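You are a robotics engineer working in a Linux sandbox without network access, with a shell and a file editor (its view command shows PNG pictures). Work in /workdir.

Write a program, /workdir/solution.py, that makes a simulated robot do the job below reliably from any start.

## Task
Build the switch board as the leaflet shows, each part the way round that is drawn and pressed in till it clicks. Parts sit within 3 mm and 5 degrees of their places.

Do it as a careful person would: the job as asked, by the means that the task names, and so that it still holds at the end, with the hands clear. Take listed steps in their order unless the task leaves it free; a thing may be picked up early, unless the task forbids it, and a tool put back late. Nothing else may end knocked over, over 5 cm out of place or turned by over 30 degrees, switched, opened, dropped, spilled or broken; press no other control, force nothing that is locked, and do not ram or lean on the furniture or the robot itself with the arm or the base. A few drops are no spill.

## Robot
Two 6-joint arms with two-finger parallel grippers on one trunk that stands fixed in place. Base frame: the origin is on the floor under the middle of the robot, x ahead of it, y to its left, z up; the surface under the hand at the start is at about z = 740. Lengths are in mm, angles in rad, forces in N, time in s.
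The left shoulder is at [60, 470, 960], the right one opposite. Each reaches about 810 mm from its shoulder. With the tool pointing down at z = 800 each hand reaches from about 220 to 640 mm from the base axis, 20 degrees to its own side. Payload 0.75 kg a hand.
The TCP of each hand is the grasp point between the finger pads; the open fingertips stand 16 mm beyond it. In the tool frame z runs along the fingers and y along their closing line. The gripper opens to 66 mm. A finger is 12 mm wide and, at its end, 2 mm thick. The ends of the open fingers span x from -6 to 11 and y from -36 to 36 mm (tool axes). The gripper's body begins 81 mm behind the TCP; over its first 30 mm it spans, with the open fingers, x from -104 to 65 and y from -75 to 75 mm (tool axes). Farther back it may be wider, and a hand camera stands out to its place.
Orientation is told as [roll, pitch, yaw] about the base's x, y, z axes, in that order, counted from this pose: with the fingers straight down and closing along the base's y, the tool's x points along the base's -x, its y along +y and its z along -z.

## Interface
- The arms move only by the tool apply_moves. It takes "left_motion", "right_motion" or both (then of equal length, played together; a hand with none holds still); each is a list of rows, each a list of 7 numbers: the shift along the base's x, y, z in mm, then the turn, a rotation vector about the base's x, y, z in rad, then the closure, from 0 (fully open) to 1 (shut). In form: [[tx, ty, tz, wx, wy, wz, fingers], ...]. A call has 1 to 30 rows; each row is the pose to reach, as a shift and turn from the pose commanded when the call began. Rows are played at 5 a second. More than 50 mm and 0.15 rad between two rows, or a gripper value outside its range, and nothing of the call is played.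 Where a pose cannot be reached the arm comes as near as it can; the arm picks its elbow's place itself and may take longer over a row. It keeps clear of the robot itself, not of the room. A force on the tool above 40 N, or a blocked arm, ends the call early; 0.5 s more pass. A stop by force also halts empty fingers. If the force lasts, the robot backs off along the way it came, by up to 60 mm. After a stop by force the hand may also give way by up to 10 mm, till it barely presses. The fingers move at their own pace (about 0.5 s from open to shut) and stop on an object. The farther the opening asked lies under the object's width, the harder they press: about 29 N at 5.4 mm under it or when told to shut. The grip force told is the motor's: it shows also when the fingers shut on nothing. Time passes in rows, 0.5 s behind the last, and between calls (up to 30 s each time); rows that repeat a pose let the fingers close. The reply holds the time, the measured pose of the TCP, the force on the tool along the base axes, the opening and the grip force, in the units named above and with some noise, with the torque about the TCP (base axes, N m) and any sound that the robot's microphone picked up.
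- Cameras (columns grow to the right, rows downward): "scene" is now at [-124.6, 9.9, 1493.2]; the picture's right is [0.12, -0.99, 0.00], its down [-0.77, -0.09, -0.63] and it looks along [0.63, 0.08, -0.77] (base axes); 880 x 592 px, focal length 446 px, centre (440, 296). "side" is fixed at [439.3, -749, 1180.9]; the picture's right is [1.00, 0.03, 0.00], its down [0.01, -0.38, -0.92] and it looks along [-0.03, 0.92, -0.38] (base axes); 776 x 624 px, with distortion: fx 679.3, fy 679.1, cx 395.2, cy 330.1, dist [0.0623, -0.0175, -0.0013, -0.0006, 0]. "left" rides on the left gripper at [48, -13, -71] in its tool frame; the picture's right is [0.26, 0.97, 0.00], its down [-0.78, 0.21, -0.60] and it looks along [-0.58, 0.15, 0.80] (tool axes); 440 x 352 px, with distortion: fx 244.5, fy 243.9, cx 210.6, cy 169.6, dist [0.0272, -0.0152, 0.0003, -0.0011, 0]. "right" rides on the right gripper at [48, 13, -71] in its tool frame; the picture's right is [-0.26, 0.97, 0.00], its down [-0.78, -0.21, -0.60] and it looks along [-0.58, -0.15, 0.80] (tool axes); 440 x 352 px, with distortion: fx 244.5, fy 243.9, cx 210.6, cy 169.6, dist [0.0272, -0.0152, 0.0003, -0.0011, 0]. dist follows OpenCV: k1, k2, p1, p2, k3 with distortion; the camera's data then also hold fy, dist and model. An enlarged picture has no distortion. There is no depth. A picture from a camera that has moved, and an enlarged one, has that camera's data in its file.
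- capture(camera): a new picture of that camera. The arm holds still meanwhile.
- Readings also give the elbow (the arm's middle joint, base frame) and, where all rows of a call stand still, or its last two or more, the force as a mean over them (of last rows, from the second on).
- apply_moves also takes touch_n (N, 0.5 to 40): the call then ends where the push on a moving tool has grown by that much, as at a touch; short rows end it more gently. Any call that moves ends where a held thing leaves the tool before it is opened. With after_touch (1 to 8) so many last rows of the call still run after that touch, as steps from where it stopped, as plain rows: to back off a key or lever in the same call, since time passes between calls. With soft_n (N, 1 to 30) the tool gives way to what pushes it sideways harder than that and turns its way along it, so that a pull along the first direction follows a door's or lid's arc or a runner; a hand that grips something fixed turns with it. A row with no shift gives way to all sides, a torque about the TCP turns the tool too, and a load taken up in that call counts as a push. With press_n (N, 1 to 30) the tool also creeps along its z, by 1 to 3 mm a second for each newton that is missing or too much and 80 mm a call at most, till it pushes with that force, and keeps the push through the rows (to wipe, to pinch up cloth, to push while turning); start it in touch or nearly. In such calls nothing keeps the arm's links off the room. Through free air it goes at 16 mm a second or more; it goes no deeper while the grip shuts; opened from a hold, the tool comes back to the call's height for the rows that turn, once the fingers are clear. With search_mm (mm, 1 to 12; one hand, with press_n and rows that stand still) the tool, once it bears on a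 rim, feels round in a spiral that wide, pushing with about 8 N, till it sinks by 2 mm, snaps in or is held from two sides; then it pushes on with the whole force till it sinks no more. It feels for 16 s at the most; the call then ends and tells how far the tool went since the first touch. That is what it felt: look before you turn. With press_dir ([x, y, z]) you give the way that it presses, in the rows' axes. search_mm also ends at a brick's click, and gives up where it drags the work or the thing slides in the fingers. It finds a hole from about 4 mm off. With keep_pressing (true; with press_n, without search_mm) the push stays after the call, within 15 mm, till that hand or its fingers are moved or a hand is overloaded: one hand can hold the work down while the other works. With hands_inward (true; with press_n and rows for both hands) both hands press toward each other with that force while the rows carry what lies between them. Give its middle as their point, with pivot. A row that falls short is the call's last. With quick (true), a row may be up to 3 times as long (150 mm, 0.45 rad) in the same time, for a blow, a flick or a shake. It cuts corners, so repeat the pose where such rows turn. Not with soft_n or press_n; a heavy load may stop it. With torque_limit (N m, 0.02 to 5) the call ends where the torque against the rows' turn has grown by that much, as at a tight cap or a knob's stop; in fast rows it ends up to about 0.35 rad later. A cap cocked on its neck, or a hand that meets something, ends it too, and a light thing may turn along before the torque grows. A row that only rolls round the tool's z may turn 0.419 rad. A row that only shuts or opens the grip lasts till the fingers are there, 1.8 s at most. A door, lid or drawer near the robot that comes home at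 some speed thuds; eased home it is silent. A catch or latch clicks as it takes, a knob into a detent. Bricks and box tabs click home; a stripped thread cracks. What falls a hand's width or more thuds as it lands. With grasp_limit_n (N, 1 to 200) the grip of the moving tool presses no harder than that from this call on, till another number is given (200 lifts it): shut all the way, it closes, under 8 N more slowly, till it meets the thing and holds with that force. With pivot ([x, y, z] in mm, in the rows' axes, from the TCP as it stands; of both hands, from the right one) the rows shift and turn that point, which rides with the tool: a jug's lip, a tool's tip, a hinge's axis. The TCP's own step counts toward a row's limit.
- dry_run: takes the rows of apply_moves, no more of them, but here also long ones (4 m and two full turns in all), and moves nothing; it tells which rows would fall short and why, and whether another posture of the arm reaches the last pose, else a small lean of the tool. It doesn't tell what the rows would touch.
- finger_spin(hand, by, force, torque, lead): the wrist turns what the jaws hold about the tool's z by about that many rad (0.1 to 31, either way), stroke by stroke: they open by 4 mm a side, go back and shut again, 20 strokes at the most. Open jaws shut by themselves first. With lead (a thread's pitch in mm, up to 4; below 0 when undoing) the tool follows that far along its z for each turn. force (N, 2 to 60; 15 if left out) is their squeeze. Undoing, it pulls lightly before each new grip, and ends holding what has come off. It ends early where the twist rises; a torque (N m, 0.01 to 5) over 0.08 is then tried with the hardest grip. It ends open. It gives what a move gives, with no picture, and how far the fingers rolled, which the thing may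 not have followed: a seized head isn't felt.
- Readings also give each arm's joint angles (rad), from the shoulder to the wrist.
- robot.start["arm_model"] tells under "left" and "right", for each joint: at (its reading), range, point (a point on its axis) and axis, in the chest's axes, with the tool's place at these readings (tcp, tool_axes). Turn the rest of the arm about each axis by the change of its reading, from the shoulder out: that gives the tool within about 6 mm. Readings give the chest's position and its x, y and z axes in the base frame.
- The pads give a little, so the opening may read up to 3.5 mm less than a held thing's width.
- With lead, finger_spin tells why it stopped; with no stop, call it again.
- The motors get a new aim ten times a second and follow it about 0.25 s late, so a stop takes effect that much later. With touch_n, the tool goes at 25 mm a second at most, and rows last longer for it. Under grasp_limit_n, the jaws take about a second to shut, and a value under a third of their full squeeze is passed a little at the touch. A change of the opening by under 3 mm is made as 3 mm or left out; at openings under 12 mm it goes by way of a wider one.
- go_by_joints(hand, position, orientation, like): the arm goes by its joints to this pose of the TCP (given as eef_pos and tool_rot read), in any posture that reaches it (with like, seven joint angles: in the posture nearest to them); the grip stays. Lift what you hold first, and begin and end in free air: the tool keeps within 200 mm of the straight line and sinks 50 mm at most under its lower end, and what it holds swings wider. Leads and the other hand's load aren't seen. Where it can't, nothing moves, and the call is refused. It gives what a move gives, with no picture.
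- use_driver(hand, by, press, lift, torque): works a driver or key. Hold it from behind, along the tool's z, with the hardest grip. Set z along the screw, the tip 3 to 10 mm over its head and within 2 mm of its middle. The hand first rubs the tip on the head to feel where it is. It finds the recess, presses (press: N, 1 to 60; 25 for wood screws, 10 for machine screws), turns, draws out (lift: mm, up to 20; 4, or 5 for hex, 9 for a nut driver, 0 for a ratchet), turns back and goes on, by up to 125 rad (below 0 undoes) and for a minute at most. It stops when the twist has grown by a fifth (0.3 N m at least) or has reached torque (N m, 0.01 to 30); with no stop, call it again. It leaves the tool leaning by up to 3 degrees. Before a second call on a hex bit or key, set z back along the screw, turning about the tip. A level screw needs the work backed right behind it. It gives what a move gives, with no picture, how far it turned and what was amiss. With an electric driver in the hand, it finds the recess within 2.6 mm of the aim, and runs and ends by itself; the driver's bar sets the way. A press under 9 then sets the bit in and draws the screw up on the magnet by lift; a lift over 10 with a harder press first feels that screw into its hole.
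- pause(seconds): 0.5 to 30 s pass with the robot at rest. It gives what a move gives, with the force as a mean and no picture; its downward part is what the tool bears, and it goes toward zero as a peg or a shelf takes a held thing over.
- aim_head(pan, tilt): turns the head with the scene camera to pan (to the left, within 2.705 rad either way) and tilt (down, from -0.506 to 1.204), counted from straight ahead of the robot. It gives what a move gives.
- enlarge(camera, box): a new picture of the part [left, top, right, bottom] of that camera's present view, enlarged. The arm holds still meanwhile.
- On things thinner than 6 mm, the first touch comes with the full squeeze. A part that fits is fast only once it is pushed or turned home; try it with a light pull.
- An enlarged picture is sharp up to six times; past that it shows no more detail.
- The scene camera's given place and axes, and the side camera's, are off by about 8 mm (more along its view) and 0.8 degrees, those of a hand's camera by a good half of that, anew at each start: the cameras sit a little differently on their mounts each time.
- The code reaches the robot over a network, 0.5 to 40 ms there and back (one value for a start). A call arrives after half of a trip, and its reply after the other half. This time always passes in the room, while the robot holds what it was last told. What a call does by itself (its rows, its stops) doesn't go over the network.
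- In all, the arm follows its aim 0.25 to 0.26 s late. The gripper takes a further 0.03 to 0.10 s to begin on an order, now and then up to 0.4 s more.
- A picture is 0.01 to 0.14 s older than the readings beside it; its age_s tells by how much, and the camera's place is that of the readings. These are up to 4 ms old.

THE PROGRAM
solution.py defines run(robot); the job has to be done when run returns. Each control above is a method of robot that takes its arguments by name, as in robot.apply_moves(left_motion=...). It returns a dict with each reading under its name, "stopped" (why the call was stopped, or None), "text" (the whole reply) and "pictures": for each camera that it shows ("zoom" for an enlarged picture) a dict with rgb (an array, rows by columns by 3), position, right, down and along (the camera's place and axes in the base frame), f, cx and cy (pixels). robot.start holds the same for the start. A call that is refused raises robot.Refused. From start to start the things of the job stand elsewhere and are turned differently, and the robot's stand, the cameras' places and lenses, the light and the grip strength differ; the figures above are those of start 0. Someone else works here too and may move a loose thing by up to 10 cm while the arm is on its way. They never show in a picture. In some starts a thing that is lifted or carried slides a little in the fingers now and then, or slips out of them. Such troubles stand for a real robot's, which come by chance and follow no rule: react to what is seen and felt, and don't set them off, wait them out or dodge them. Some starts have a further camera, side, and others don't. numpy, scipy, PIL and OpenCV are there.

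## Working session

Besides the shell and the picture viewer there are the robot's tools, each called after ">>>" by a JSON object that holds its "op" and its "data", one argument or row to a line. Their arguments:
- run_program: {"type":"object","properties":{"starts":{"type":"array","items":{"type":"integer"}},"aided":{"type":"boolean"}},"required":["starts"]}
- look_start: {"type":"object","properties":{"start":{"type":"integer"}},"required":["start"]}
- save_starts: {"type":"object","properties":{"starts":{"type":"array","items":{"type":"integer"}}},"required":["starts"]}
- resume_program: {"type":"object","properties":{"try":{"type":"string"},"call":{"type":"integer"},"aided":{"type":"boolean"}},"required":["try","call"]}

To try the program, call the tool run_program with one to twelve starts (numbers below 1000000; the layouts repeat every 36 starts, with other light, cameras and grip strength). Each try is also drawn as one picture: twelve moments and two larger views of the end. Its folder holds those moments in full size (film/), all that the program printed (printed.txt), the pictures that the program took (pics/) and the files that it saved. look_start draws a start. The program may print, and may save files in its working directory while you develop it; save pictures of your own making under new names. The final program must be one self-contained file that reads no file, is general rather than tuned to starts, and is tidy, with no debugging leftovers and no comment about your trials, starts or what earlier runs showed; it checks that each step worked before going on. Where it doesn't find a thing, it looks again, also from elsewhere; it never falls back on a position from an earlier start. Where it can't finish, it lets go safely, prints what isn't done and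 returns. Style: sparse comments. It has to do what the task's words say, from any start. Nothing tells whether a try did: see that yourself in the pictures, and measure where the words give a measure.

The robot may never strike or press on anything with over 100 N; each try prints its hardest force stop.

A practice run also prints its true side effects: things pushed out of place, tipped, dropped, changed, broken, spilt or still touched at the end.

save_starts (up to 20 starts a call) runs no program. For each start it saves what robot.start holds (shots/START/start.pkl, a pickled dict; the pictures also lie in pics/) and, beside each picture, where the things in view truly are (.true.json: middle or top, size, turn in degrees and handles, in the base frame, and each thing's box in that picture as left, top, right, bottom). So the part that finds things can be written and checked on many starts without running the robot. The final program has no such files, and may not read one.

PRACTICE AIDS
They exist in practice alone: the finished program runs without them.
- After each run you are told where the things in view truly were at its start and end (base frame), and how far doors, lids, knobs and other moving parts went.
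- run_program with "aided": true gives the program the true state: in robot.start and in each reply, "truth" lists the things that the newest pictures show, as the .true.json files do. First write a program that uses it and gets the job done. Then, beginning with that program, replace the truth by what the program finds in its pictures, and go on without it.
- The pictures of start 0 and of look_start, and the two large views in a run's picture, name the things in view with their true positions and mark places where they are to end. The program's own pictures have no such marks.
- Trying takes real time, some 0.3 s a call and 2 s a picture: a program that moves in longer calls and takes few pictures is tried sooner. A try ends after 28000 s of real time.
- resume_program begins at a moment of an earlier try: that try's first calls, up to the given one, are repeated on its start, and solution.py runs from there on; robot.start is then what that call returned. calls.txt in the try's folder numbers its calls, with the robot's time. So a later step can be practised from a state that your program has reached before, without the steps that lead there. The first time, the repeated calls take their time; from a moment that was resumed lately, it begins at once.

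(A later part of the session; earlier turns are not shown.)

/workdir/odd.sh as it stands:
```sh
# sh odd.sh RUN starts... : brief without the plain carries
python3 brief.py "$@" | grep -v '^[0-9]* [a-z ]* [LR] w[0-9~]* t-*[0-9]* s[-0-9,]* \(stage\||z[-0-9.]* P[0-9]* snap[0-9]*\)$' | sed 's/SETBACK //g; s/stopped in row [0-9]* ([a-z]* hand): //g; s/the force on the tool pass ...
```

>>> {"op": "run_program", "data": {
  "starts": [83,84,87,88,89,90,91,92,93,94]
}}

```text
start 83: the program ran to its end; ended at 1497 s after 1012 calls; force stops 0; side effects: none; picture: runs/034_start83/film.png
truly, at the start (base frame, mm): neutral link middle [367.0, -128.0, 751.0], turned 71.0 degrees; earth link middle [288.0, 180.0, 751.0], turned 16.0 degrees; grid frame middle [597.0, 504.0, 758.0], turned 161.0 degrees; three-pin outlet middle [310.0, 232.0, 754.0], turned -93.0 degrees; three-pin outlet middle [294.0, -37.0, 754.0], turned -96.0 degrees; fan regulator middle [442.0, 311.0, 759.0], turned 132.0 degrees; light switch middle [306.0, 323.0, 756.0], turned 101.0 degrees; light switch middle [386.0, 161.0, 756.0], turned 49.0 degrees; light switch middle [378.0, 42.0, 756.0], turned 174.0 degrees; light switch middle [306.0, 24.0, 756.0], turned 93.0 degrees; light switch middle [292.0, -238.0, 756.0], turned -29.0 degrees; light switch middle [303.0, -176.0, 756.0], turned 67.0 degrees; fuse base middle [298.0, 100.0, 754.0], turned -74.0 degrees; neon indicator middle [556.0, 299.0, 754.0], turned 26.0 degrees; bell push middle [391.0, -50.0, 756.0], turned 117.0 degrees; aerial outlet middle [313.0, 373.0, 757.0], turned 61.0 degrees
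truly, at the end (base frame, mm): neutral link middle [505.0, 185.0, 761.0], turned 90.0 degrees; earth link middle [505.0, 95.0, 761.0], turned 90.0 degrees; grid frame middle [505.0, 140.0, 797.0], turned -90.0 degrees; three-pin outlet middle [550.0, 207.0, 793.0], turned -90.0 degrees; three-pin outlet middle [550.0, 140.0, 793.0], turned -90.0 degrees; fan regulator middle [460.0, 139.0, 798.0], turned -90.0 degrees; light switch middle [460.0, 196.0, 795.0], turned -89.0 degrees; light switch middle [459.0, 218.0, 795.0], turned -90.0 degrees; light switch middle [550.0, 174.0, 795.0], turned -90.0 degrees; light switch middle [550.0, 106.0, 795.0], turned 90.0 degrees; light switch middle [460.0, 106.0, 795.0], turned -90.0 degrees; light switch middle [460.0, 61.0, 795.0], turned -90.0 degrees; fuse base middle [550.0, 84.0, 793.0], turned 90.0 degrees; neon indicator middle [550.0, 61.0, 793.0], turned 90.0 degrees; bell push middle [460.0, 173.0, 795.0], turned 90.0 degrees; aerial outlet middle [460.0, 83.0, 795.0], turned 90.0 degrees
                                                                                                                                                                                                                                                                                                                                                                                                                                                                                                                                                                                                                                                                                                                                                                                                                                                                                                                                                                                                                                                                                                                                                                                                                                                                                                                                                                                       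                                                                                                                                                                                                                                                                                                                                                                                                                                                                                                                                                                                                                                                                                                                                                                                                                                                                                                                                                                                                                                                                                                                                          
MB 369 cpu 187 t 1497.4
not done: [] 0
All parts have clicked in.

start 84: the program ran to its end; ended at 1891 s after 1172 calls; force stops 0; side effects: none; picture: runs/034_start84/film.png
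truly, at the start (base frame, mm): neutral link middle [614.0, -102.0, 751.0], turned 149.0 degrees; earth link middle [370.0, 28.0, 751.0], turned 83.0 degrees; grid frame middle [614.0, 308.0, 758.0], turned -90.0 degrees; three-pin outlet middle [330.0, 149.0, 754.0], turned -90.0 degrees; three-pin outlet middle [324.0, -338.0, 754.0], turned 125.0 degrees; fan regulator middle [365.0, 293.0, 759.0], turned 124.0 degrees; light switch middle [483.0, 227.0, 756.0], turned 24.0 degrees; light switch middle [406.0, -136.0, 756.0], turned 86.0 degrees; light switch middle [335.0, 210.0, 756.0], turned -92.0 degrees; light switch middle [332.0, 94.0, 756.0], turned 96.0 degrees; light switch middle [346.0, -48.0, 756.0], turned 55.0 degrees; light switch middle [451.0, -259.0, 756.0], turned 167.0 degrees; fuse base middle [415.0, -52.0, 754.0], turned 2.0 degrees; neon indicator middle [338.0, 365.0, 754.0], turned -147.0 degrees; bell push middle [384.0, -205.0, 756.0], turned -16.0 degrees; aerial outlet middle [412.0, 128.0, 757.0], turned 105.0 degrees
truly, at the end (base frame, mm): neutral link middle [555.0, 85.0, 761.0], turned 90.0 degrees; earth link middle [555.0, -5.0, 761.0], turned 90.0 degrees; grid frame middle [555.0, 40.0, 797.0], turned -90.0 degrees; three-pin outlet middle [600.0, 40.0, 793.0], turned -90.0 degrees; three-pin outlet middle [600.0, 108.0, 793.0], turned -90.0 degrees; fan regulator middle [510.0, 40.0, 798.0], turned -90.0 degrees; light switch middle [600.0, 7.0, 795.0], turned 90.0 degrees; light switch middle [510.0, -38.0, 795.0], turned -89.0 degrees; light switch middle [510.0, 119.0, 795.0], turned 90.0 degrees; light switch middle [600.0, 74.0, 795.0], turned -90.0 degrees; light switch middle [510.0, 97.0, 795.0], turned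 90.0 degrees; light switch middle [510.0, 7.0, 795.0], turned -90.0 degrees; fuse base middle [600.0, -16.0, 793.0], turned -89.0 degrees; neon indicator middle [600.0, -38.0, 793.0], turned 90.0 degrees; bell push middle [510.0, 74.0, 795.0], turned 90.0 degrees; aerial outlet middle [510.0, -16.0, 795.0], turned 90.0 degrees
                                                                                                                                                                                                                                                                                                                                                                                                                                                                                                                                                                                                                                                                                                                                                                                                                                                                                                                                                                                                                                                                                                                                                                                                                                                                                                                                                                                                                                                                                                                                                                                                                                                                                                                                                                                                                                                                                                                                                                                                                                                                                                                                                      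                                                                                                                                                                                                                                                                                                                                                                           
MB 395 cpu 254 t 1890.8
not done: [] 0
All parts have clicked in.

start 87: the program ran to its end; ended at 1604 s after 1116 calls; force stops 0; side effects: none; picture: runs/034_start87/film.png
truly, at the start (base frame, mm): neutral link middle [308.0, -2.0, 751.0], turned 30.0 degrees; earth link middle [299.0, 346.0, 751.0], turned 39.0 degrees; grid frame middle [530.0, 475.0, 758.0], turned -90.0 degrees; three-pin outlet middle [374.0, 339.0, 754.0], turned -13.0 degrees; three-pin outlet middle [299.0, 246.0, 754.0], turned 132.0 degrees; fan regulator middle [363.0, 516.0, 759.0], turned -174.0 degrees; light switch middle [301.0, 522.0, 756.0], turned 25.0 degrees; light switch middle [387.0, 1.0, 756.0], turned 172.0 degrees; light switch middle [458.0, 334.0, 756.0], turned 143.0 degrees; light switch middle [319.0, -137.0, 756.0], turned 28.0 degrees; light switch middle [273.0, 70.0, 756.0], turned 168.0 degrees; light switch middle [390.0, -71.0, 756.0], turned -50.0 degrees; fuse base middle [308.0, 130.0, 754.0], turned -80.0 degrees; neon indicator middle [359.0, 619.0, 754.0], turned 75.0 degrees; bell push middle [386.0, 138.0, 756.0], turned 35.0 degrees; aerial outlet middle [377.0, 220.0, 757.0], turned -30.0 degrees
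truly, at the end (base frame, mm): neutral link middle [505.0, 235.0, 761.0], turned 90.0 degrees; earth link middle [505.0, 145.0, 761.0], turned 90.0 degrees; grid frame middle [505.0, 190.0, 797.0], turned -90.0 degrees; three-pin outlet middle [550.0, 190.0, 793.0], turned -90.0 degrees; three-pin outlet middle [550.0, 257.0, 793.0], turned -90.0 degrees; fan regulator middle [460.0, 190.0, 798.0], turned -90.0 degrees; light switch middle [460.0, 156.0, 795.0], turned -90.0 degrees; light switch middle [550.0, 156.0, 795.0], turned -90.0 degrees; light switch middle [550.0, 224.0, 795.0], turned -90.0 degrees; light switch middle [459.0, 111.0, 795.0], turned 90.0 degrees; light switch middle [460.0, 246.0, 795.0], turned 91.0 degrees; light switch middle [460.0, 269.0, 795.0], turned 90.0 degrees; fuse base middle [550.0, 134.0, 793.0], turned 90.0 degrees; neon indicator middle [549.0, 111.0, 793.0], turned -90.0 degrees; bell push middle [460.0, 224.0, 795.0], turned 90.0 degrees; aerial outlet middle [460.0, 134.0, 795.0], turned -90.0 degrees
                                                                                                                                                                                                                                                                                                                                                                                                                                                                                                                                                                                                                                                                                                                                                                                                                                                                                                                                                                                                                                                                                                                                                                                                                                                                                                                                                                                  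                                                                                                                                                                                                                                                                                                                                                                                                                                                                                                                                                                                                                                                                                                                                                                                                                                                                                                                                                                                                                                                                                                                                               
MB 373 cpu 190 t 1604.0
not done: [] 0
All parts have clicked in.

start 88: the program ran to its end; ended at 1638 s after 1111 calls; force stops 0; side effects: none; picture: runs/034_start88/film.png
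truly, at the start (base frame, mm): neutral link middle [385.0, -92.0, 751.0], turned -48.0 degrees; earth link middle [496.0, 231.0, 751.0], turned -50.0 degrees; grid frame middle [530.0, 375.0, 758.0], turned -90.0 degrees; three-pin outlet middle [307.0, 131.0, 754.0], turned 59.0 degrees; three-pin outlet middle [344.0, -14.0, 754.0], turned -16.0 degrees; fan regulator middle [397.0, 435.0, 759.0], turned -84.0 degrees; light switch middle [395.0, 330.0, 756.0], turned -104.0 degrees; light switch middle [287.0, 58.0, 756.0], turned -53.0 degrees; light switch middle [319.0, 246.0, 756.0], turned 78.0 degrees; light switch middle [286.0, 293.0, 756.0], turned 82.0 degrees; light switch middle [441.0, -50.0, 756.0], turned -166.0 degrees; light switch middle [323.0, -311.0, 756.0], turned -157.0 degrees; fuse base middle [398.0, 262.0, 754.0], turned 35.0 degrees; neon indicator middle [290.0, 463.0, 754.0], turned 60.0 degrees; bell push middle [362.0, -200.0, 756.0], turned 13.0 degrees; aerial outlet middle [562.0, 231.0, 757.0], turned -121.0 degrees
truly, at the end (base frame, mm): neutral link middle [504.0, 135.0, 761.0], turned -89.0 degrees; earth link middle [504.0, 45.0, 761.0], turned -90.0 degrees; grid frame middle [504.0, 90.0, 797.0], turned -90.0 degrees; three-pin outlet middle [549.0, 90.0, 793.0], turned -90.0 degrees; three-pin outlet middle [549.0, 158.0, 793.0], turned -90.0 degrees; fan regulator middle [459.0, 90.0, 798.0], turned 90.0 degrees; light switch middle [459.0, 146.0, 795.0], turned -90.0 degrees; light switch middle [549.0, 124.0, 795.0], turned 90.0 degrees; light switch middle [549.0, 56.0, 795.0], turned -90.0 degrees; light switch middle [459.0, 169.0, 795.0], turned -90.0 degrees; light switch middle [459.0, 11.0, 795.0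], turned 90.0 degrees; light switch middle [459.0, 56.0, 795.0], turned 90.0 degrees; fuse base middle [549.0, 34.0, 793.0], turned 90.0 degrees; neon indicator middle [549.0, 11.0, 793.0], turned -90.0 degrees; bell push middle [459.0, 124.0, 795.0], turned -90.0 degrees; aerial outlet middle [459.0, 34.0, 795.0], turned -90.0 degrees
                                                                                                                                                                                                                                                                                                                                                                                                                                                                                                                                                                                                                                                                                                                                                                                                                                                                                                                                                                                                                                                                                                                                                                                                                                                                                                                                                                                                                                                                                                                                                                                                                                                                                                                                                                                                                                                                                                                                                                                                                                                                                                                                             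                                                                                                                                                                                                                                                                                                                                                                                    
MB 394 cpu 194 t 1638.2
not done: [] 0
All parts have clicked in.

start 89: the program ran to its end; ended at 1688 s after 1135 calls; force stops 0; side effects: none; picture: runs/034_start89/film.png
truly, at the start (base frame, mm): neutral link middle [403.0, -86.0, 751.0], turned -79.0 degrees; earth link middle [345.0, -76.0, 751.0], turned 161.0 degrees; grid frame middle [528.0, 356.0, 758.0], turned -88.0 degrees; three-pin outlet middle [310.0, 199.0, 754.0], turned -90.0 degrees; three-pin outlet middle [315.0, -289.0, 754.0], turned 174.0 degrees; fan regulator middle [334.0, 416.0, 759.0], turned -1.0 degrees; light switch middle [405.0, 478.0, 756.0], turned 2.0 degrees; light switch middle [276.0, 257.0, 756.0], turned -5.0 degrees; light switch middle [379.0, 208.0, 756.0], turned -70.0 degrees; light switch middle [292.0, -200.0, 756.0], turned 46.0 degrees; light switch middle [313.0, 89.0, 756.0], turned 140.0 degrees; light switch middle [299.0, -126.0, 756.0], turned -108.0 degrees; fuse base middle [305.0, -8.0, 754.0], turned -102.0 degrees; neon indicator middle [370.0, 318.0, 754.0], turned -74.0 degrees; bell push middle [381.0, -202.0, 756.0], turned -140.0 degrees; aerial outlet middle [301.0, 148.0, 757.0], turned 99.0 degrees
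truly, at the end (base frame, mm): neutral link middle [504.0, 136.0, 761.0], turned -90.0 degrees; earth link middle [504.0, 46.0, 761.0], turned 90.0 degrees; grid frame middle [504.0, 91.0, 797.0], turned -90.0 degrees; three-pin outlet middle [549.0, 91.0, 793.0], turned -90.0 degrees; three-pin outlet middle [549.0, 158.0, 793.0], turned -90.0 degrees; fan regulator middle [459.0, 91.0, 798.0], turned -90.0 degrees; light switch middle [549.0, 57.0, 795.0], turned -90.0 degrees; light switch middle [459.0, 170.0, 795.0], turned -90.0 degrees; light switch middle [459.0, 147.0, 795.0], turned 90.0 degrees; light switch middle [459.0, 12.0, 795.0], turned 90.0 degrees; light switch middle [549.0, 125.0, 795.0], turned 90.0 degrees; light switch middle [459.0, 57.0, 795.0], turned -90.0 degrees; fuse base middle [549.0, 35.0, 793.0], turned -90.0 degrees; neon indicator middle [549.0, 12.0, 793.0], turned 90.0 degrees; bell push middle [459.0, 125.0, 795.0], turned -90.0 degrees; aerial outlet middle [459.0, 35.0, 795.0], turned -90.0 degrees
                                                                                                                                                                                                                                                                                                                                                                                                                                                                                                                                                                                                                                                                                                                                                                                                                                                                                                                                                                                                                                                                                                                                                                                                                                                                                                                                                                                          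                                                                                                                                                                                                                                                                                                                                                                                                                                                                                                                                                                                                                                                                                                                                                                                                                                                                                                                                                                                                                                                                                                                                       
MB 358 cpu 205 t 1688.5
not done: [] 0
All parts have clicked in.

start 90: the program ran to its end; ended at 1674 s after 1104 calls; force stops 0; side effects: none; picture: runs/034_start90/film.png
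truly, at the start (base frame, mm): neutral link middle [323.0, 61.0, 751.0], turned 131.0 degrees; earth link middle [661.0, 303.0, 751.0], turned -27.0 degrees; grid frame middle [612.0, 441.0, 758.0], turned -92.0 degrees; three-pin outlet middle [400.0, 88.0, 754.0], turned -120.0 degrees; three-pin outlet middle [366.0, -48.0, 754.0], turned 87.0 degrees; fan regulator middle [499.0, 297.0, 759.0], turned 180.0 degrees; light switch middle [424.0, 190.0, 756.0], turned 162.0 degrees; light switch middle [330.0, 124.0, 756.0], turned -77.0 degrees; light switch middle [371.0, 462.0, 756.0], turned -35.0 degrees; light switch middle [538.0, -7.0, 756.0], turned 80.0 degrees; light switch middle [445.0, -251.0, 756.0], turned -162.0 degrees; light switch middle [373.0, -179.0, 756.0], turned -119.0 degrees; fuse base middle [363.0, 204.0, 754.0], turned -149.0 degrees; neon indicator middle [419.0, 351.0, 754.0], turned -174.0 degrees; bell push middle [436.0, -24.0, 756.0], turned 73.0 degrees; aerial outlet middle [412.0, 269.0, 757.0], turned -124.0 degrees
truly, at the end (base frame, mm): neutral link middle [554.0, 186.0, 761.0], turned 90.0 degrees; earth link middle [554.0, 96.0, 761.0], turned -90.0 degrees; grid frame middle [554.0, 141.0, 797.0], turned -90.0 degrees; three-pin outlet middle [599.0, 141.0, 793.0], turned -90.0 degrees; three-pin outlet middle [599.0, 209.0, 793.0], turned -90.0 degrees; fan regulator middle [509.0, 141.0, 798.0], turned 90.0 degrees; light switch middle [599.0, 175.0, 795.0], turned 90.0 degrees; light switch middle [600.0, 107.0, 795.0], turned 90.0 degrees; light switch middle [509.0, 197.0, 795.0], turned 90.0 degrees; light switch middle [509.0, 219.0, 795.0], turned 91.0 degrees; light switch middle [510.0, 62.0, 795.0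], turned -90.0 degrees; light switch middle [510.0, 107.0, 795.0], turned -90.0 degrees; fuse base middle [600.0, 85.0, 793.0], turned 90.0 degrees; neon indicator middle [600.0, 62.0, 793.0], turned 90.0 degrees; bell push middle [509.0, 174.0, 795.0], turned 90.0 degrees; aerial outlet middle [510.0, 84.0, 795.0], turned -90.0 degrees
                                                                                                                                                                                                                                                                                                                                                                                                                                                                                                                                                                                                                                                                                                                                                                                                                                                                                                                                                                                                                                                                                                                                                                                                                                                                                                                                                                                                                                                                                                                                                                                                                                                                                                                                                                                                                                                                                                                                                                                                                                                                                                                                            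                                                                                                                                                                                                                                                                                                                                                                                     
MB 374 cpu 208 t 1673.7
not done: [] 0
All parts have clicked in.

start 91: the program ran to its end; ended at 1519 s after 1027 calls; force stops 0; side effects: none; picture: runs/034_start91/film.png
truly, at the start (base frame, mm): neutral link middle [504.0, -15.0, 751.0], turned -175.0 degrees; earth link middle [357.0, 229.0, 751.0], turned -108.0 degrees; grid frame middle [540.0, 470.0, 758.0], turned 8.0 degrees; three-pin outlet middle [337.0, 567.0, 754.0], turned 41.0 degrees; three-pin outlet middle [285.0, 98.0, 754.0], turned 96.0 degrees; fan regulator middle [306.0, 348.0, 759.0], turned -163.0 degrees; light switch middle [345.0, 505.0, 756.0], turned 100.0 degrees; light switch middle [297.0, -121.0, 756.0], turned 94.0 degrees; light switch middle [452.0, 326.0, 756.0], turned 129.0 degrees; light switch middle [293.0, -27.0, 756.0], turned 107.0 degrees; light switch middle [332.0, 159.0, 756.0], turned -67.0 degrees; light switch middle [336.0, -238.0, 756.0], turned -156.0 degrees; fuse base middle [357.0, 71.0, 754.0], turned -94.0 degrees; neon indicator middle [418.0, 277.0, 754.0], turned -91.0 degrees; bell push middle [371.0, -122.0, 756.0], turned 160.0 degrees; aerial outlet middle [351.0, 6.0, 757.0], turned 0.0 degrees
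truly, at the end (base frame, mm): neutral link middle [505.0, 185.0, 761.0], turned -90.0 degrees; earth link middle [505.0, 95.0, 761.0], turned 90.0 degrees; grid frame middle [505.0, 140.0, 797.0], turned -90.0 degrees; three-pin outlet middle [550.0, 208.0, 793.0], turned -90.0 degrees; three-pin outlet middle [550.0, 140.0, 793.0], turned -90.0 degrees; fan regulator middle [460.0, 140.0, 798.0], turned 90.0 degrees; light switch middle [460.0, 219.0, 795.0], turned 90.0 degrees; light switch middle [460.0, 107.0, 795.0], turned 90.0 degrees; light switch middle [550.0, 107.0, 795.0], turned -90.0 degrees; light switch middle [460.0, 197.0, 795.0], turned 90.0 degrees; light switch middle [550.0, 174.0, 795.0], turned 90.0 degrees; light switch middle [460.0, 62.0, 795.0], turned 90.0 degrees; fuse base middle [550.0, 84.0, 793.0], turned -89.0 degrees; neon indicator middle [550.0, 62.0, 793.0], turned -89.0 degrees; bell push middle [460.0, 174.0, 795.0], turned 91.0 degrees; aerial outlet middle [460.0, 84.0, 795.0], turned -90.0 degrees
                                                                                                                                                                                                                                                                                                                                                                                                                                                                                                                                                                                                                                                                                                                                                                                                                                                                                                                                                                                                                                                                                                                                                                                                                                                                                                                                                                                        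                                                                                                                                                                                                                                                                                                                                                                                                                                                                                                                                                                                                                                                                                                                                                                                                                                                                                                                                                                                                                                                                                                                                         
MB 353 cpu 188 t 1518.6
not done: [] 0
All parts have clicked in.

start 92: the program ran to its end; ended at 1916 s after 1219 calls; force stops 1, the hardest at 40 N; side effects: none; picture: runs/034_start92/film.png
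truly, at the start (base frame, mm): neutral link middle [338.0, -115.0, 751.0], turned 143.0 degrees; earth link middle [415.0, 156.0, 751.0], turned -120.0 degrees; grid frame middle [572.0, 317.0, 758.0], turned 72.0 degrees; three-pin outlet middle [360.0, 231.0, 754.0], turned -128.0 degrees; three-pin outlet middle [354.0, -186.0, 754.0], turned 21.0 degrees; fan regulator middle [396.0, 322.0, 759.0], turned -107.0 degrees; light switch middle [443.0, 80.0, 756.0], turned -10.0 degrees; light switch middle [429.0, -91.0, 756.0], turned 121.0 degrees; light switch middle [409.0, 460.0, 756.0], turned 4.0 degrees; light switch middle [348.0, 53.0, 756.0], turned 151.0 degrees; light switch middle [454.0, -243.0, 756.0], turned -9.0 degrees; light switch middle [412.0, -335.0, 756.0], turned 146.0 degrees; fuse base middle [431.0, -174.0, 754.0], turned 135.0 degrees; neon indicator middle [341.0, -54.0, 754.0], turned -175.0 degrees; bell push middle [332.0, -298.0, 756.0], turned 14.0 degrees; aerial outlet middle [420.0, -10.0, 757.0], turned 18.0 degrees
truly, at the end (base frame, mm): neutral link middle [555.0, 35.0, 761.0], turned 90.0 degrees; earth link middle [555.0, -55.0, 761.0], turned -90.0 degrees; grid frame middle [555.0, -10.0, 797.0], turned -90.0 degrees; three-pin outlet middle [600.0, 58.0, 793.0], turned -90.0 degrees; three-pin outlet middle [600.0, -10.0, 793.0], turned -90.0 degrees; fan regulator middle [510.0, -10.0, 798.0], turned 90.0 degrees; light switch middle [510.0, 69.0, 795.0], turned -90.0 degrees; light switch middle [510.0, -89.0, 795.0], turned 90.0 degrees; light switch middle [600.0, 24.0, 795.0], turned -90.0 degrees; light switch middle [510.0, 46.0, 795.0], turned -90.0 degrees; light switch middle [510.0, -44.0, 795.0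], turned 90.0 degrees; light switch middle [600.0, -44.0, 795.0], turned 90.0 degrees; fuse base middle [600.0, -66.0, 793.0], turned 91.0 degrees; neon indicator middle [600.0, -89.0, 793.0], turned 90.0 degrees; bell push middle [510.0, 24.0, 795.0], turned -89.0 degrees; aerial outlet middle [510.0, -66.0, 795.0], turned 90.0 degrees
                                                                                                                                                                                                                                                                                                                                                                                                                                                                                                                                                                                                                                                                                                                                                                                                                                                                                                                                                                                                                                                                                                                                                                                                                                                                                                                                                                                                                                                                                                                                                                                                                                                                                                                                                                                                                                                                                                                                                                                                                                                                                                                                            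                                                                                                                                                                                                                                                                                                                                                                                     
MB 375 cpu 229 t 1915.6
not done: [] 0
All parts have clicked in.

start 93: the program ran to its end; ended at 1793 s after 1180 calls; force stops 0; side effects: none; picture: runs/034_start93/film.png
truly, at the start (base frame, mm): neutral link middle [439.0, -285.0, 751.0], turned 170.0 degrees; earth link middle [335.0, -16.0, 751.0], turned 153.0 degrees; grid frame middle [580.0, 275.0, 758.0], turned -90.0 degrees; three-pin outlet middle [360.0, 299.0, 754.0], turned 59.0 degrees; three-pin outlet middle [337.0, -284.0, 754.0], turned -9.0 degrees; fan regulator middle [366.0, 153.0, 759.0], turned 78.0 degrees; light switch middle [365.0, 367.0, 756.0], turned 124.0 degrees; light switch middle [411.0, -128.0, 756.0], turned 83.0 degrees; light switch middle [323.0, 449.0, 756.0], turned -22.0 degrees; light switch middle [329.0, -104.0, 756.0], turned 13.0 degrees; light switch middle [581.0, -150.0, 756.0], turned 137.0 degrees; light switch middle [397.0, -187.0, 756.0], turned -138.0 degrees; fuse base middle [419.0, -13.0, 754.0], turned -162.0 degrees; neon indicator middle [447.0, 361.0, 754.0], turned -81.0 degrees; bell push middle [455.0, -360.0, 756.0], turned 164.0 degrees; aerial outlet middle [422.0, 59.0, 757.0], turned -30.0 degrees
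truly, at the end (base frame, mm): neutral link middle [554.0, 35.0, 761.0], turned -90.0 degrees; earth link middle [554.0, -55.0, 761.0], turned -90.0 degrees; grid frame middle [554.0, -10.0, 797.0], turned -90.0 degrees; three-pin outlet middle [599.0, 57.0, 793.0], turned -90.0 degrees; three-pin outlet middle [599.0, -10.0, 793.0], turned -90.0 degrees; fan regulator middle [509.0, -10.0, 798.0], turned -90.0 degrees; light switch middle [599.0, 23.0, 795.0], turned -91.0 degrees; light switch middle [509.0, -44.0, 795.0], turned 90.0 degrees; light switch middle [509.0, 68.0, 795.0], turned 90.0 degrees; light switch middle [509.0, 46.0, 795.0], turned 90.0 degrees; light switch middle [509.0, -89.0, 795.0], turned 90.0 degrees; light switch middle [599.0, -44.0, 795.0], turned 90.0 degrees; fuse base middle [599.0, -67.0, 793.0], turned 91.0 degrees; neon indicator middle [599.0, -89.0, 793.0], turned 90.0 degrees; bell push middle [509.0, 23.0, 795.0], turned 90.0 degrees; aerial outlet middle [509.0, -67.0, 795.0], turned -90.0 degrees
                                                                                                                                                                                                                                                                                                                                                                                                                                                                                                                                                                                                                                                                                                                                                                                                                                                                                                                                                                                                                                                                                                                                                                                                                                                                                                                                                                                         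                                                                                                                                                                                                                                                                                                                                                                                                                                                                                                                                                                                                                                                                                                                                                                                                                                                                                                                                                                                                                                                                                                                                        
MB 388 cpu 200 t 1792.6
not done: [] 0
All parts have clicked in.

start 94: the program ran to its end; ended at 1804 s after 1124 calls; force stops 0; side effects: none; picture: runs/034_start94/film.png
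truly, at the start (base frame, mm): neutral link middle [302.0, -382.0, 751.0], turned 97.0 degrees; earth link middle [458.0, 193.0, 751.0], turned -114.0 degrees; grid frame middle [596.0, 350.0, 758.0], turned 173.0 degrees; three-pin outlet middle [367.0, 144.0, 754.0], turned 161.0 degrees; three-pin outlet middle [380.0, -198.0, 754.0], turned -132.0 degrees; fan regulator middle [428.0, 369.0, 759.0], turned 75.0 degrees; light switch middle [535.0, 121.0, 756.0], turned 76.0 degrees; light switch middle [319.0, 37.0, 756.0], turned -172.0 degrees; light switch middle [388.0, 210.0, 756.0], turned -124.0 degrees; light switch middle [454.0, -231.0, 756.0], turned -127.0 degrees; light switch middle [339.0, -123.0, 756.0], turned 131.0 degrees; light switch middle [341.0, -57.0, 756.0], turned 94.0 degrees; fuse base middle [375.0, 5.0, 754.0], turned -8.0 degrees; neon indicator middle [426.0, 437.0, 754.0], turned -109.0 degrees; bell push middle [364.0, -346.0, 756.0], turned 94.0 degrees; aerial outlet middle [406.0, -50.0, 757.0], turned 74.0 degrees
truly, at the end (base frame, mm): neutral link middle [554.0, 35.0, 761.0], turned -90.0 degrees; earth link middle [554.0, -55.0, 761.0], turned 90.0 degrees; grid frame middle [554.0, -10.0, 797.0], turned -90.0 degrees; three-pin outlet middle [599.0, 57.0, 793.0], turned -90.0 degrees; three-pin outlet middle [599.0, -10.0, 793.0], turned -90.0 degrees; fan regulator middle [509.0, -10.0, 798.0], turned -90.0 degrees; light switch middle [510.0, -89.0, 795.0], turned 90.0 degrees; light switch middle [509.0, 69.0, 795.0], turned -90.0 degrees; light switch middle [509.0, 46.0, 795.0], turned 90.0 degrees; light switch middle [599.0, -44.0, 795.0], turned 90.0 degrees; light switch middle [509.0, -44.0, 795.0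], turned -90.0 degrees; light switch middle [599.0, 24.0, 795.0], turned 90.0 degrees; fuse base middle [599.0, -66.0, 793.0], turned -90.0 degrees; neon indicator middle [600.0, -89.0, 793.0], turned 90.0 degrees; bell push middle [509.0, 24.0, 795.0], turned -90.0 degrees; aerial outlet middle [509.0, -66.0, 795.0], turned 90.0 degrees
                                                                                                                                                                                                                                                                                                                                                                                                                                                                                                                                                                                                                                                                                                                                                                                                                                                                                                                                                                                                                                                                                                                                                                                                                                                                                                                                                                                                                                                                                                                                                                                                                                                                                                                                                                                                                                                                                                                                                                                                                                                                                                                                           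                                                                                                                                                                                                                                                                                                                                                                                      
MB 376 cpu 210 t 1803.6
not done: [] 0
All parts have clicked in.
```

```bash
cd /workdir && W=200 sh odd.sh 034 83 84 87 88 89 90 91 92 93 94 2>&1 | head -150
```

```text
== 83
860 switch R w22 t48 s136,16 (held 0.47 [1.6,0.0,5.1,0.6,-1.7,0.1]) |z7.2 P40 snap15
1172 bell push L w44 t30 s73,145 (held 0.55 [1.8,0.0,3.2,0.1,2.5,0.3]) |z7. P0 snap15
1241 fuse carrier L w14 t30 s144,45 (held 0.29 [0.4,0.0,0.1,-0.0,-0.0,-0.0]) |z1.6 P30 snap15
1377 cover R w19 t-30 s177,37 |z11.3 P15
1436 cover L w15 t15 s97,94 !lies [520. 152.7 813.7 1.6 0.4 -179.9] |z8.2 P15 snap24 !not done: [] 0
== 84
196 earth link L w14~ t40 s170,22 !the held thing left the tool; the com
226 earth link L w50 t-48 s50,128 stage !lies [352.2 22.3 752.5 -30.6 83.4 33.4]
246 earth link L w50 t-55 s53,204 stage !lies [357. 22.7 746.7 -32.9 86.1 31.5]
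289 earth link L w50 t-40 s169,143 stage !lies [418.8 454.4 747. 69.3 -69.3 69.3]
330 earth link L w50~ t40 s123,16 |z6.9 |z2.1 P40 snap18
827 switch L w22 t-48 s229,10 |z7.8 P44 P48 snap12
1657 fuse carrier R w14 t55 s88,20 (held 0.23 [1.3,-0.1,0.0,-0.0,-0.0,0.0]) |z1.7 P44 snap15
1733 knob R w30 t40 s97,40 (held 0.48 [0.9,-0.2,-0.9,-0.3,4.3,0.2]) |z1.6 P40 snap15
1800 cover R w19 t-30 s145,37 |z9. P30 snap24 !not done: [] 0
== 87
218 frame L w11 t0 s139,86 (held 0.74 [-0.1,-0.0,7.1,-0.7,0.1,-0.1]) |z1.6 P0 snap24
342 outlet L w44 t15 s272,126 (held 0.67 [0.4,-0.0,5.6,-0.3,-0.1,-0.1]) |z8.2 P0 snap15
547 switch L w22 t15 s75,74 |z16.7 |z9. P15 snap15
631 switch L w22 t15 s111,199 (held 0.53 [-0.4,-0.1,3.1,0.2,0.5,-0.1]) |z7.5 P0 snap12
832 switch L w22 t30 s50,147 (held 0.49 [0.7,-0.1,4.8,-0.2,3.9,0.0]) |z17.6 |z8.1 P0 snap15
1125 bell push L w44 t15 s149,111 |z15.9 |z12. P0 snap12
1393 cover L w19 t-15 s61,44
1406 cover L w19 t-15 s68,44 |z11.4 |z11.2 P0 P15 P0 !the cover does not click
1531 cover L w19 t-30 s61,56 !lies [492.3 216.9 810.2 -4.2 -0. 0.6] |z8.6 P0 snap21 !not done: [] 0
== 88
81 neutral link L w14 t30 s44,93 |z7.6 |z2.8 P15 snap18
383 outlet L w44 t15 s75,49 |z16.5 |z16.9 |z7.4 P15 snap18
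550 switch L w22 t15 s132,45 (held 0.4 [3.8,-0.1,-1.2,0.1,-16.4,0.4]) |z14.2 P15 P15 P30
642 switch L w22 t30 s78,85 !lies [548.5 112.2 789.1 2.6 0.7 -1.6] (held 0.57 [-5.0,-0.0,3.4,1.1,22.1,-1.3]) |z12.1 P15 P15 snap12
1561 cover R w19 t-30 s176,33 |z9.3 P15 snap12 !not done: [] 0
== 89
81 neutral link L w14 t30 s39,97 (held 0.52 [0.6,-0.2,1.8,-0.0,3.5,-0.3]) |z4.2 P15 snap15
154 earth link L w14 t30 s53,52 |z6.9 |z1.6 P30 snap18
492 regulator L w44 t15 s310,92 (held 0.68 [0.8,-0.1,4.9,0.2,0.3,-0.1]) |z8. P15 snap18
620 switch L w22 t30 s238,41 (held 0.28 [-0.3,-0.6,-0.3,0.4,0.1,-0.1]) (held 0.28 [-0.4,-0.2,-0.0,0.1,0.0,-0.1]) |z8.7 P30 snap15
695 switch L w22 t15 s161,132 (held 0.6 [-0.0,-0.1,3.7,0.4,-0.3,0.0]) |z6.6 P0 snap12
1466 cover R w19 t-40 s180,51 !the held thing left the tool; the co
1496 cover R w19 t30 s173,28 !lies [544.2 -189. 776.3 1. 1.4 0.9]
1509 cover R w19 t30 s158,28 |z9.2 |z9.6 (held 0.55 [-0.4,-0.1,-1.2,-0.1,-5.9,0.1]) |z8. (held 0.49 [3.1,-0.1,-0.4,1.3,-1.6,-0.3]) |z28.5 |z10.7 P15
1621 cover L w15 t-15 s78,92 !lies [520.8 86.9 810. 4.3 0. -0.6] |z9.1 P15 snap24 !not done: [] 0
== 90
79 neutral link L w14 t15 s161,57
1319 bell push L w22 t30 s64,153 |z17.6 |z12.6 P0 snap15
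1581 cover R w19 t-48 s131,30 |z11.1 |z11.1 P15 snap27 !not done: [] 0
== 91
80 neutral link R w50 t30 s21,84 stage !the neutral link is not where it was
1428 cover R w19 t-30 s179,37 |z12.1 |z12.5 P15 snap27 !not done: [] 0
== 92
198 earth link R w14 t40 s36,21 (held 0.28 [0.7,-0.1,-1.0,0.1,0.6,-0.4]) |z1.1 P30 snap18
274 frame L w11 t40 s32,20 |z2. P40
336 frame R w11 t-44 s34,34 !lies [549.2 -21.1 798.4 -0.1 2.7 -0.3] |z5.8 |z19.2 |z2. P40 snap30
566 outlet L w44 t48 s84,34 (held 0.59 [1.3,-0.1,2.4,-0.2,4.6,-0.0]) |z6.9 P40 snap15
632 regulator L w44 t40 s187,32 !the held thing left the tool; the com
826 switch R w22 t-44 s214,26 (held 0.7 [-8.2,0.2,6.3,-1.0,-31.8,-0.1]) !the switch has shifted too far in the fingers (held 0.2 [2.0,0.1,1.4,-0.0,-0.0,0.0])
1286 fuse base R w22 t48 s265,39 |z16.4 |z17.1 |z11.9 P48 snap18
1547 bell push R w44 t-40 s130,27 |z16.6 |z10.4 P40 P40 snap12
1661 fuse carrier L w14 t40 s42,83 stage (held 0.65 [1.6,-0.1,1.3,0.3,4.9,-0.2])
1702 fuse carrier R w14 t48 s68,40 (held 0.67 [1.2,-0.0,-2.6,-0.8,0.2,-0.2]) |z2.4 P40 snap18
1846 cover R w19 t-30 s149,64 |z8.5 P48 snap24 !not done: [] 0
== 93
198 earth link R w14 t40 s49,21 |z5.7 |z2.1 P30 snap21
537 regulator L w44 t40 s67,35 |z16.2 |z8.9 P30 snap18
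880 switch L w44 t-15 s280,39 (held 0.73 [0.0,-0.0,-0.9,-0.0,-5.1,-0.1]) |z21.5 |z17.5 |z28.2 |z17.3 |z28.3 |z10.8 P15 snap15
1539 fuse carrier R w14 t48 s87,42 |z7.8 |z7.1 |z3.1 P40 snap18
1717 cover R w44 t-40 s71,19 |z8. P48 snap21 !not done: [] 0
== 94
120 neutral link L w14 t40 s95,15 |z6.5 |z1.9 P30 snap18
368 frame L w11 t-40 s42,28 (held 0.74 [-0.2,-0.1,0.5,0.4,-3.0,-0.4]) |z4.5 P40 snap21
1305 neon R w22 t40 s57,49 (held 0.42 [4.7,0.0,4.2,-0.4,6.4,0.1]) |z10.7 P30 snap15
1733 cover R w44 t-40 s76,24 |z8.8 P40 snap24 !not done: [] 0
```

View /workdir/runs/034_start92/film.png

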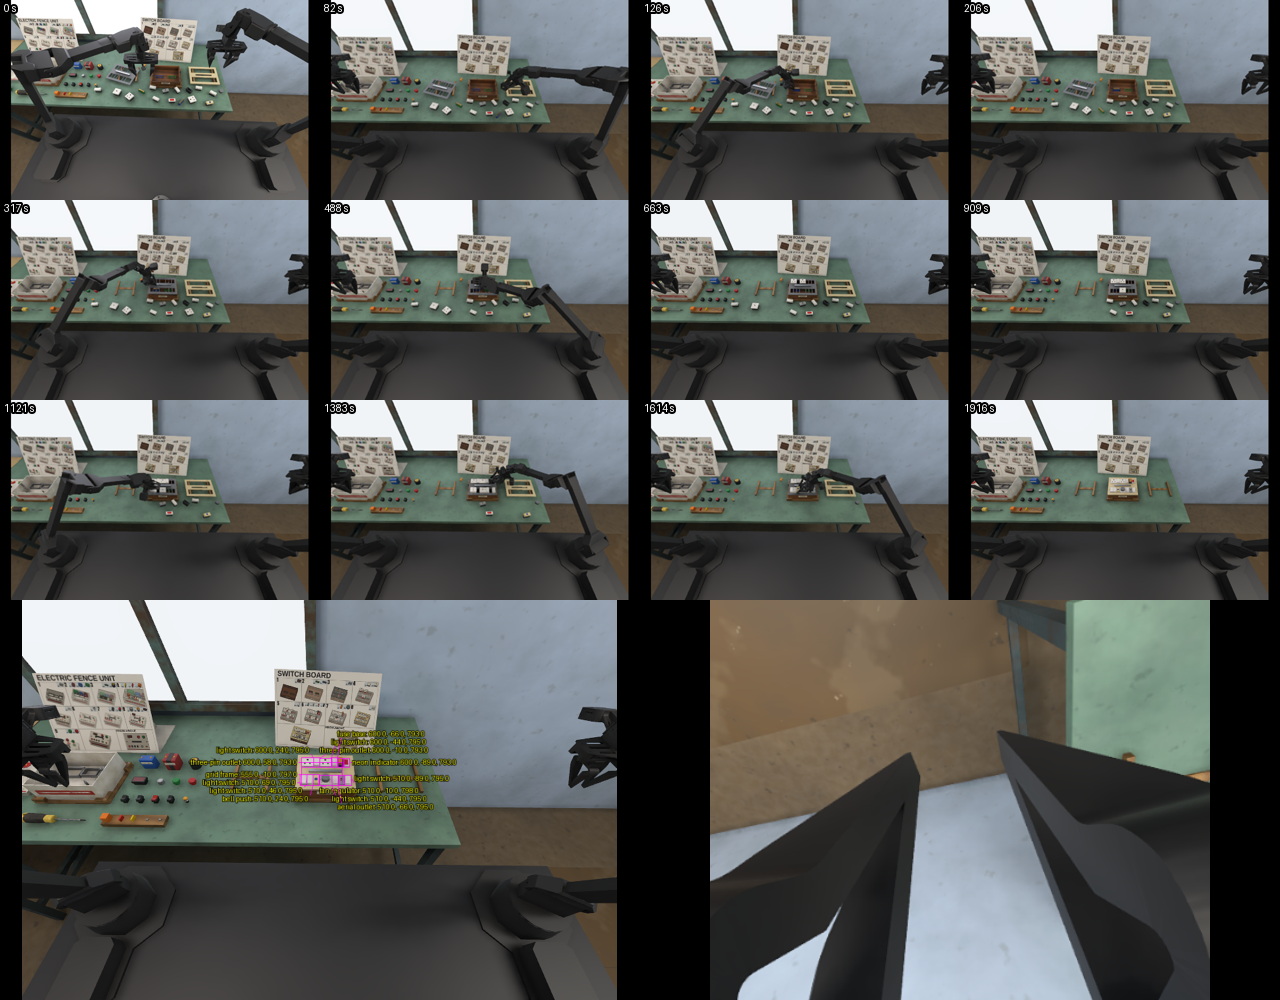

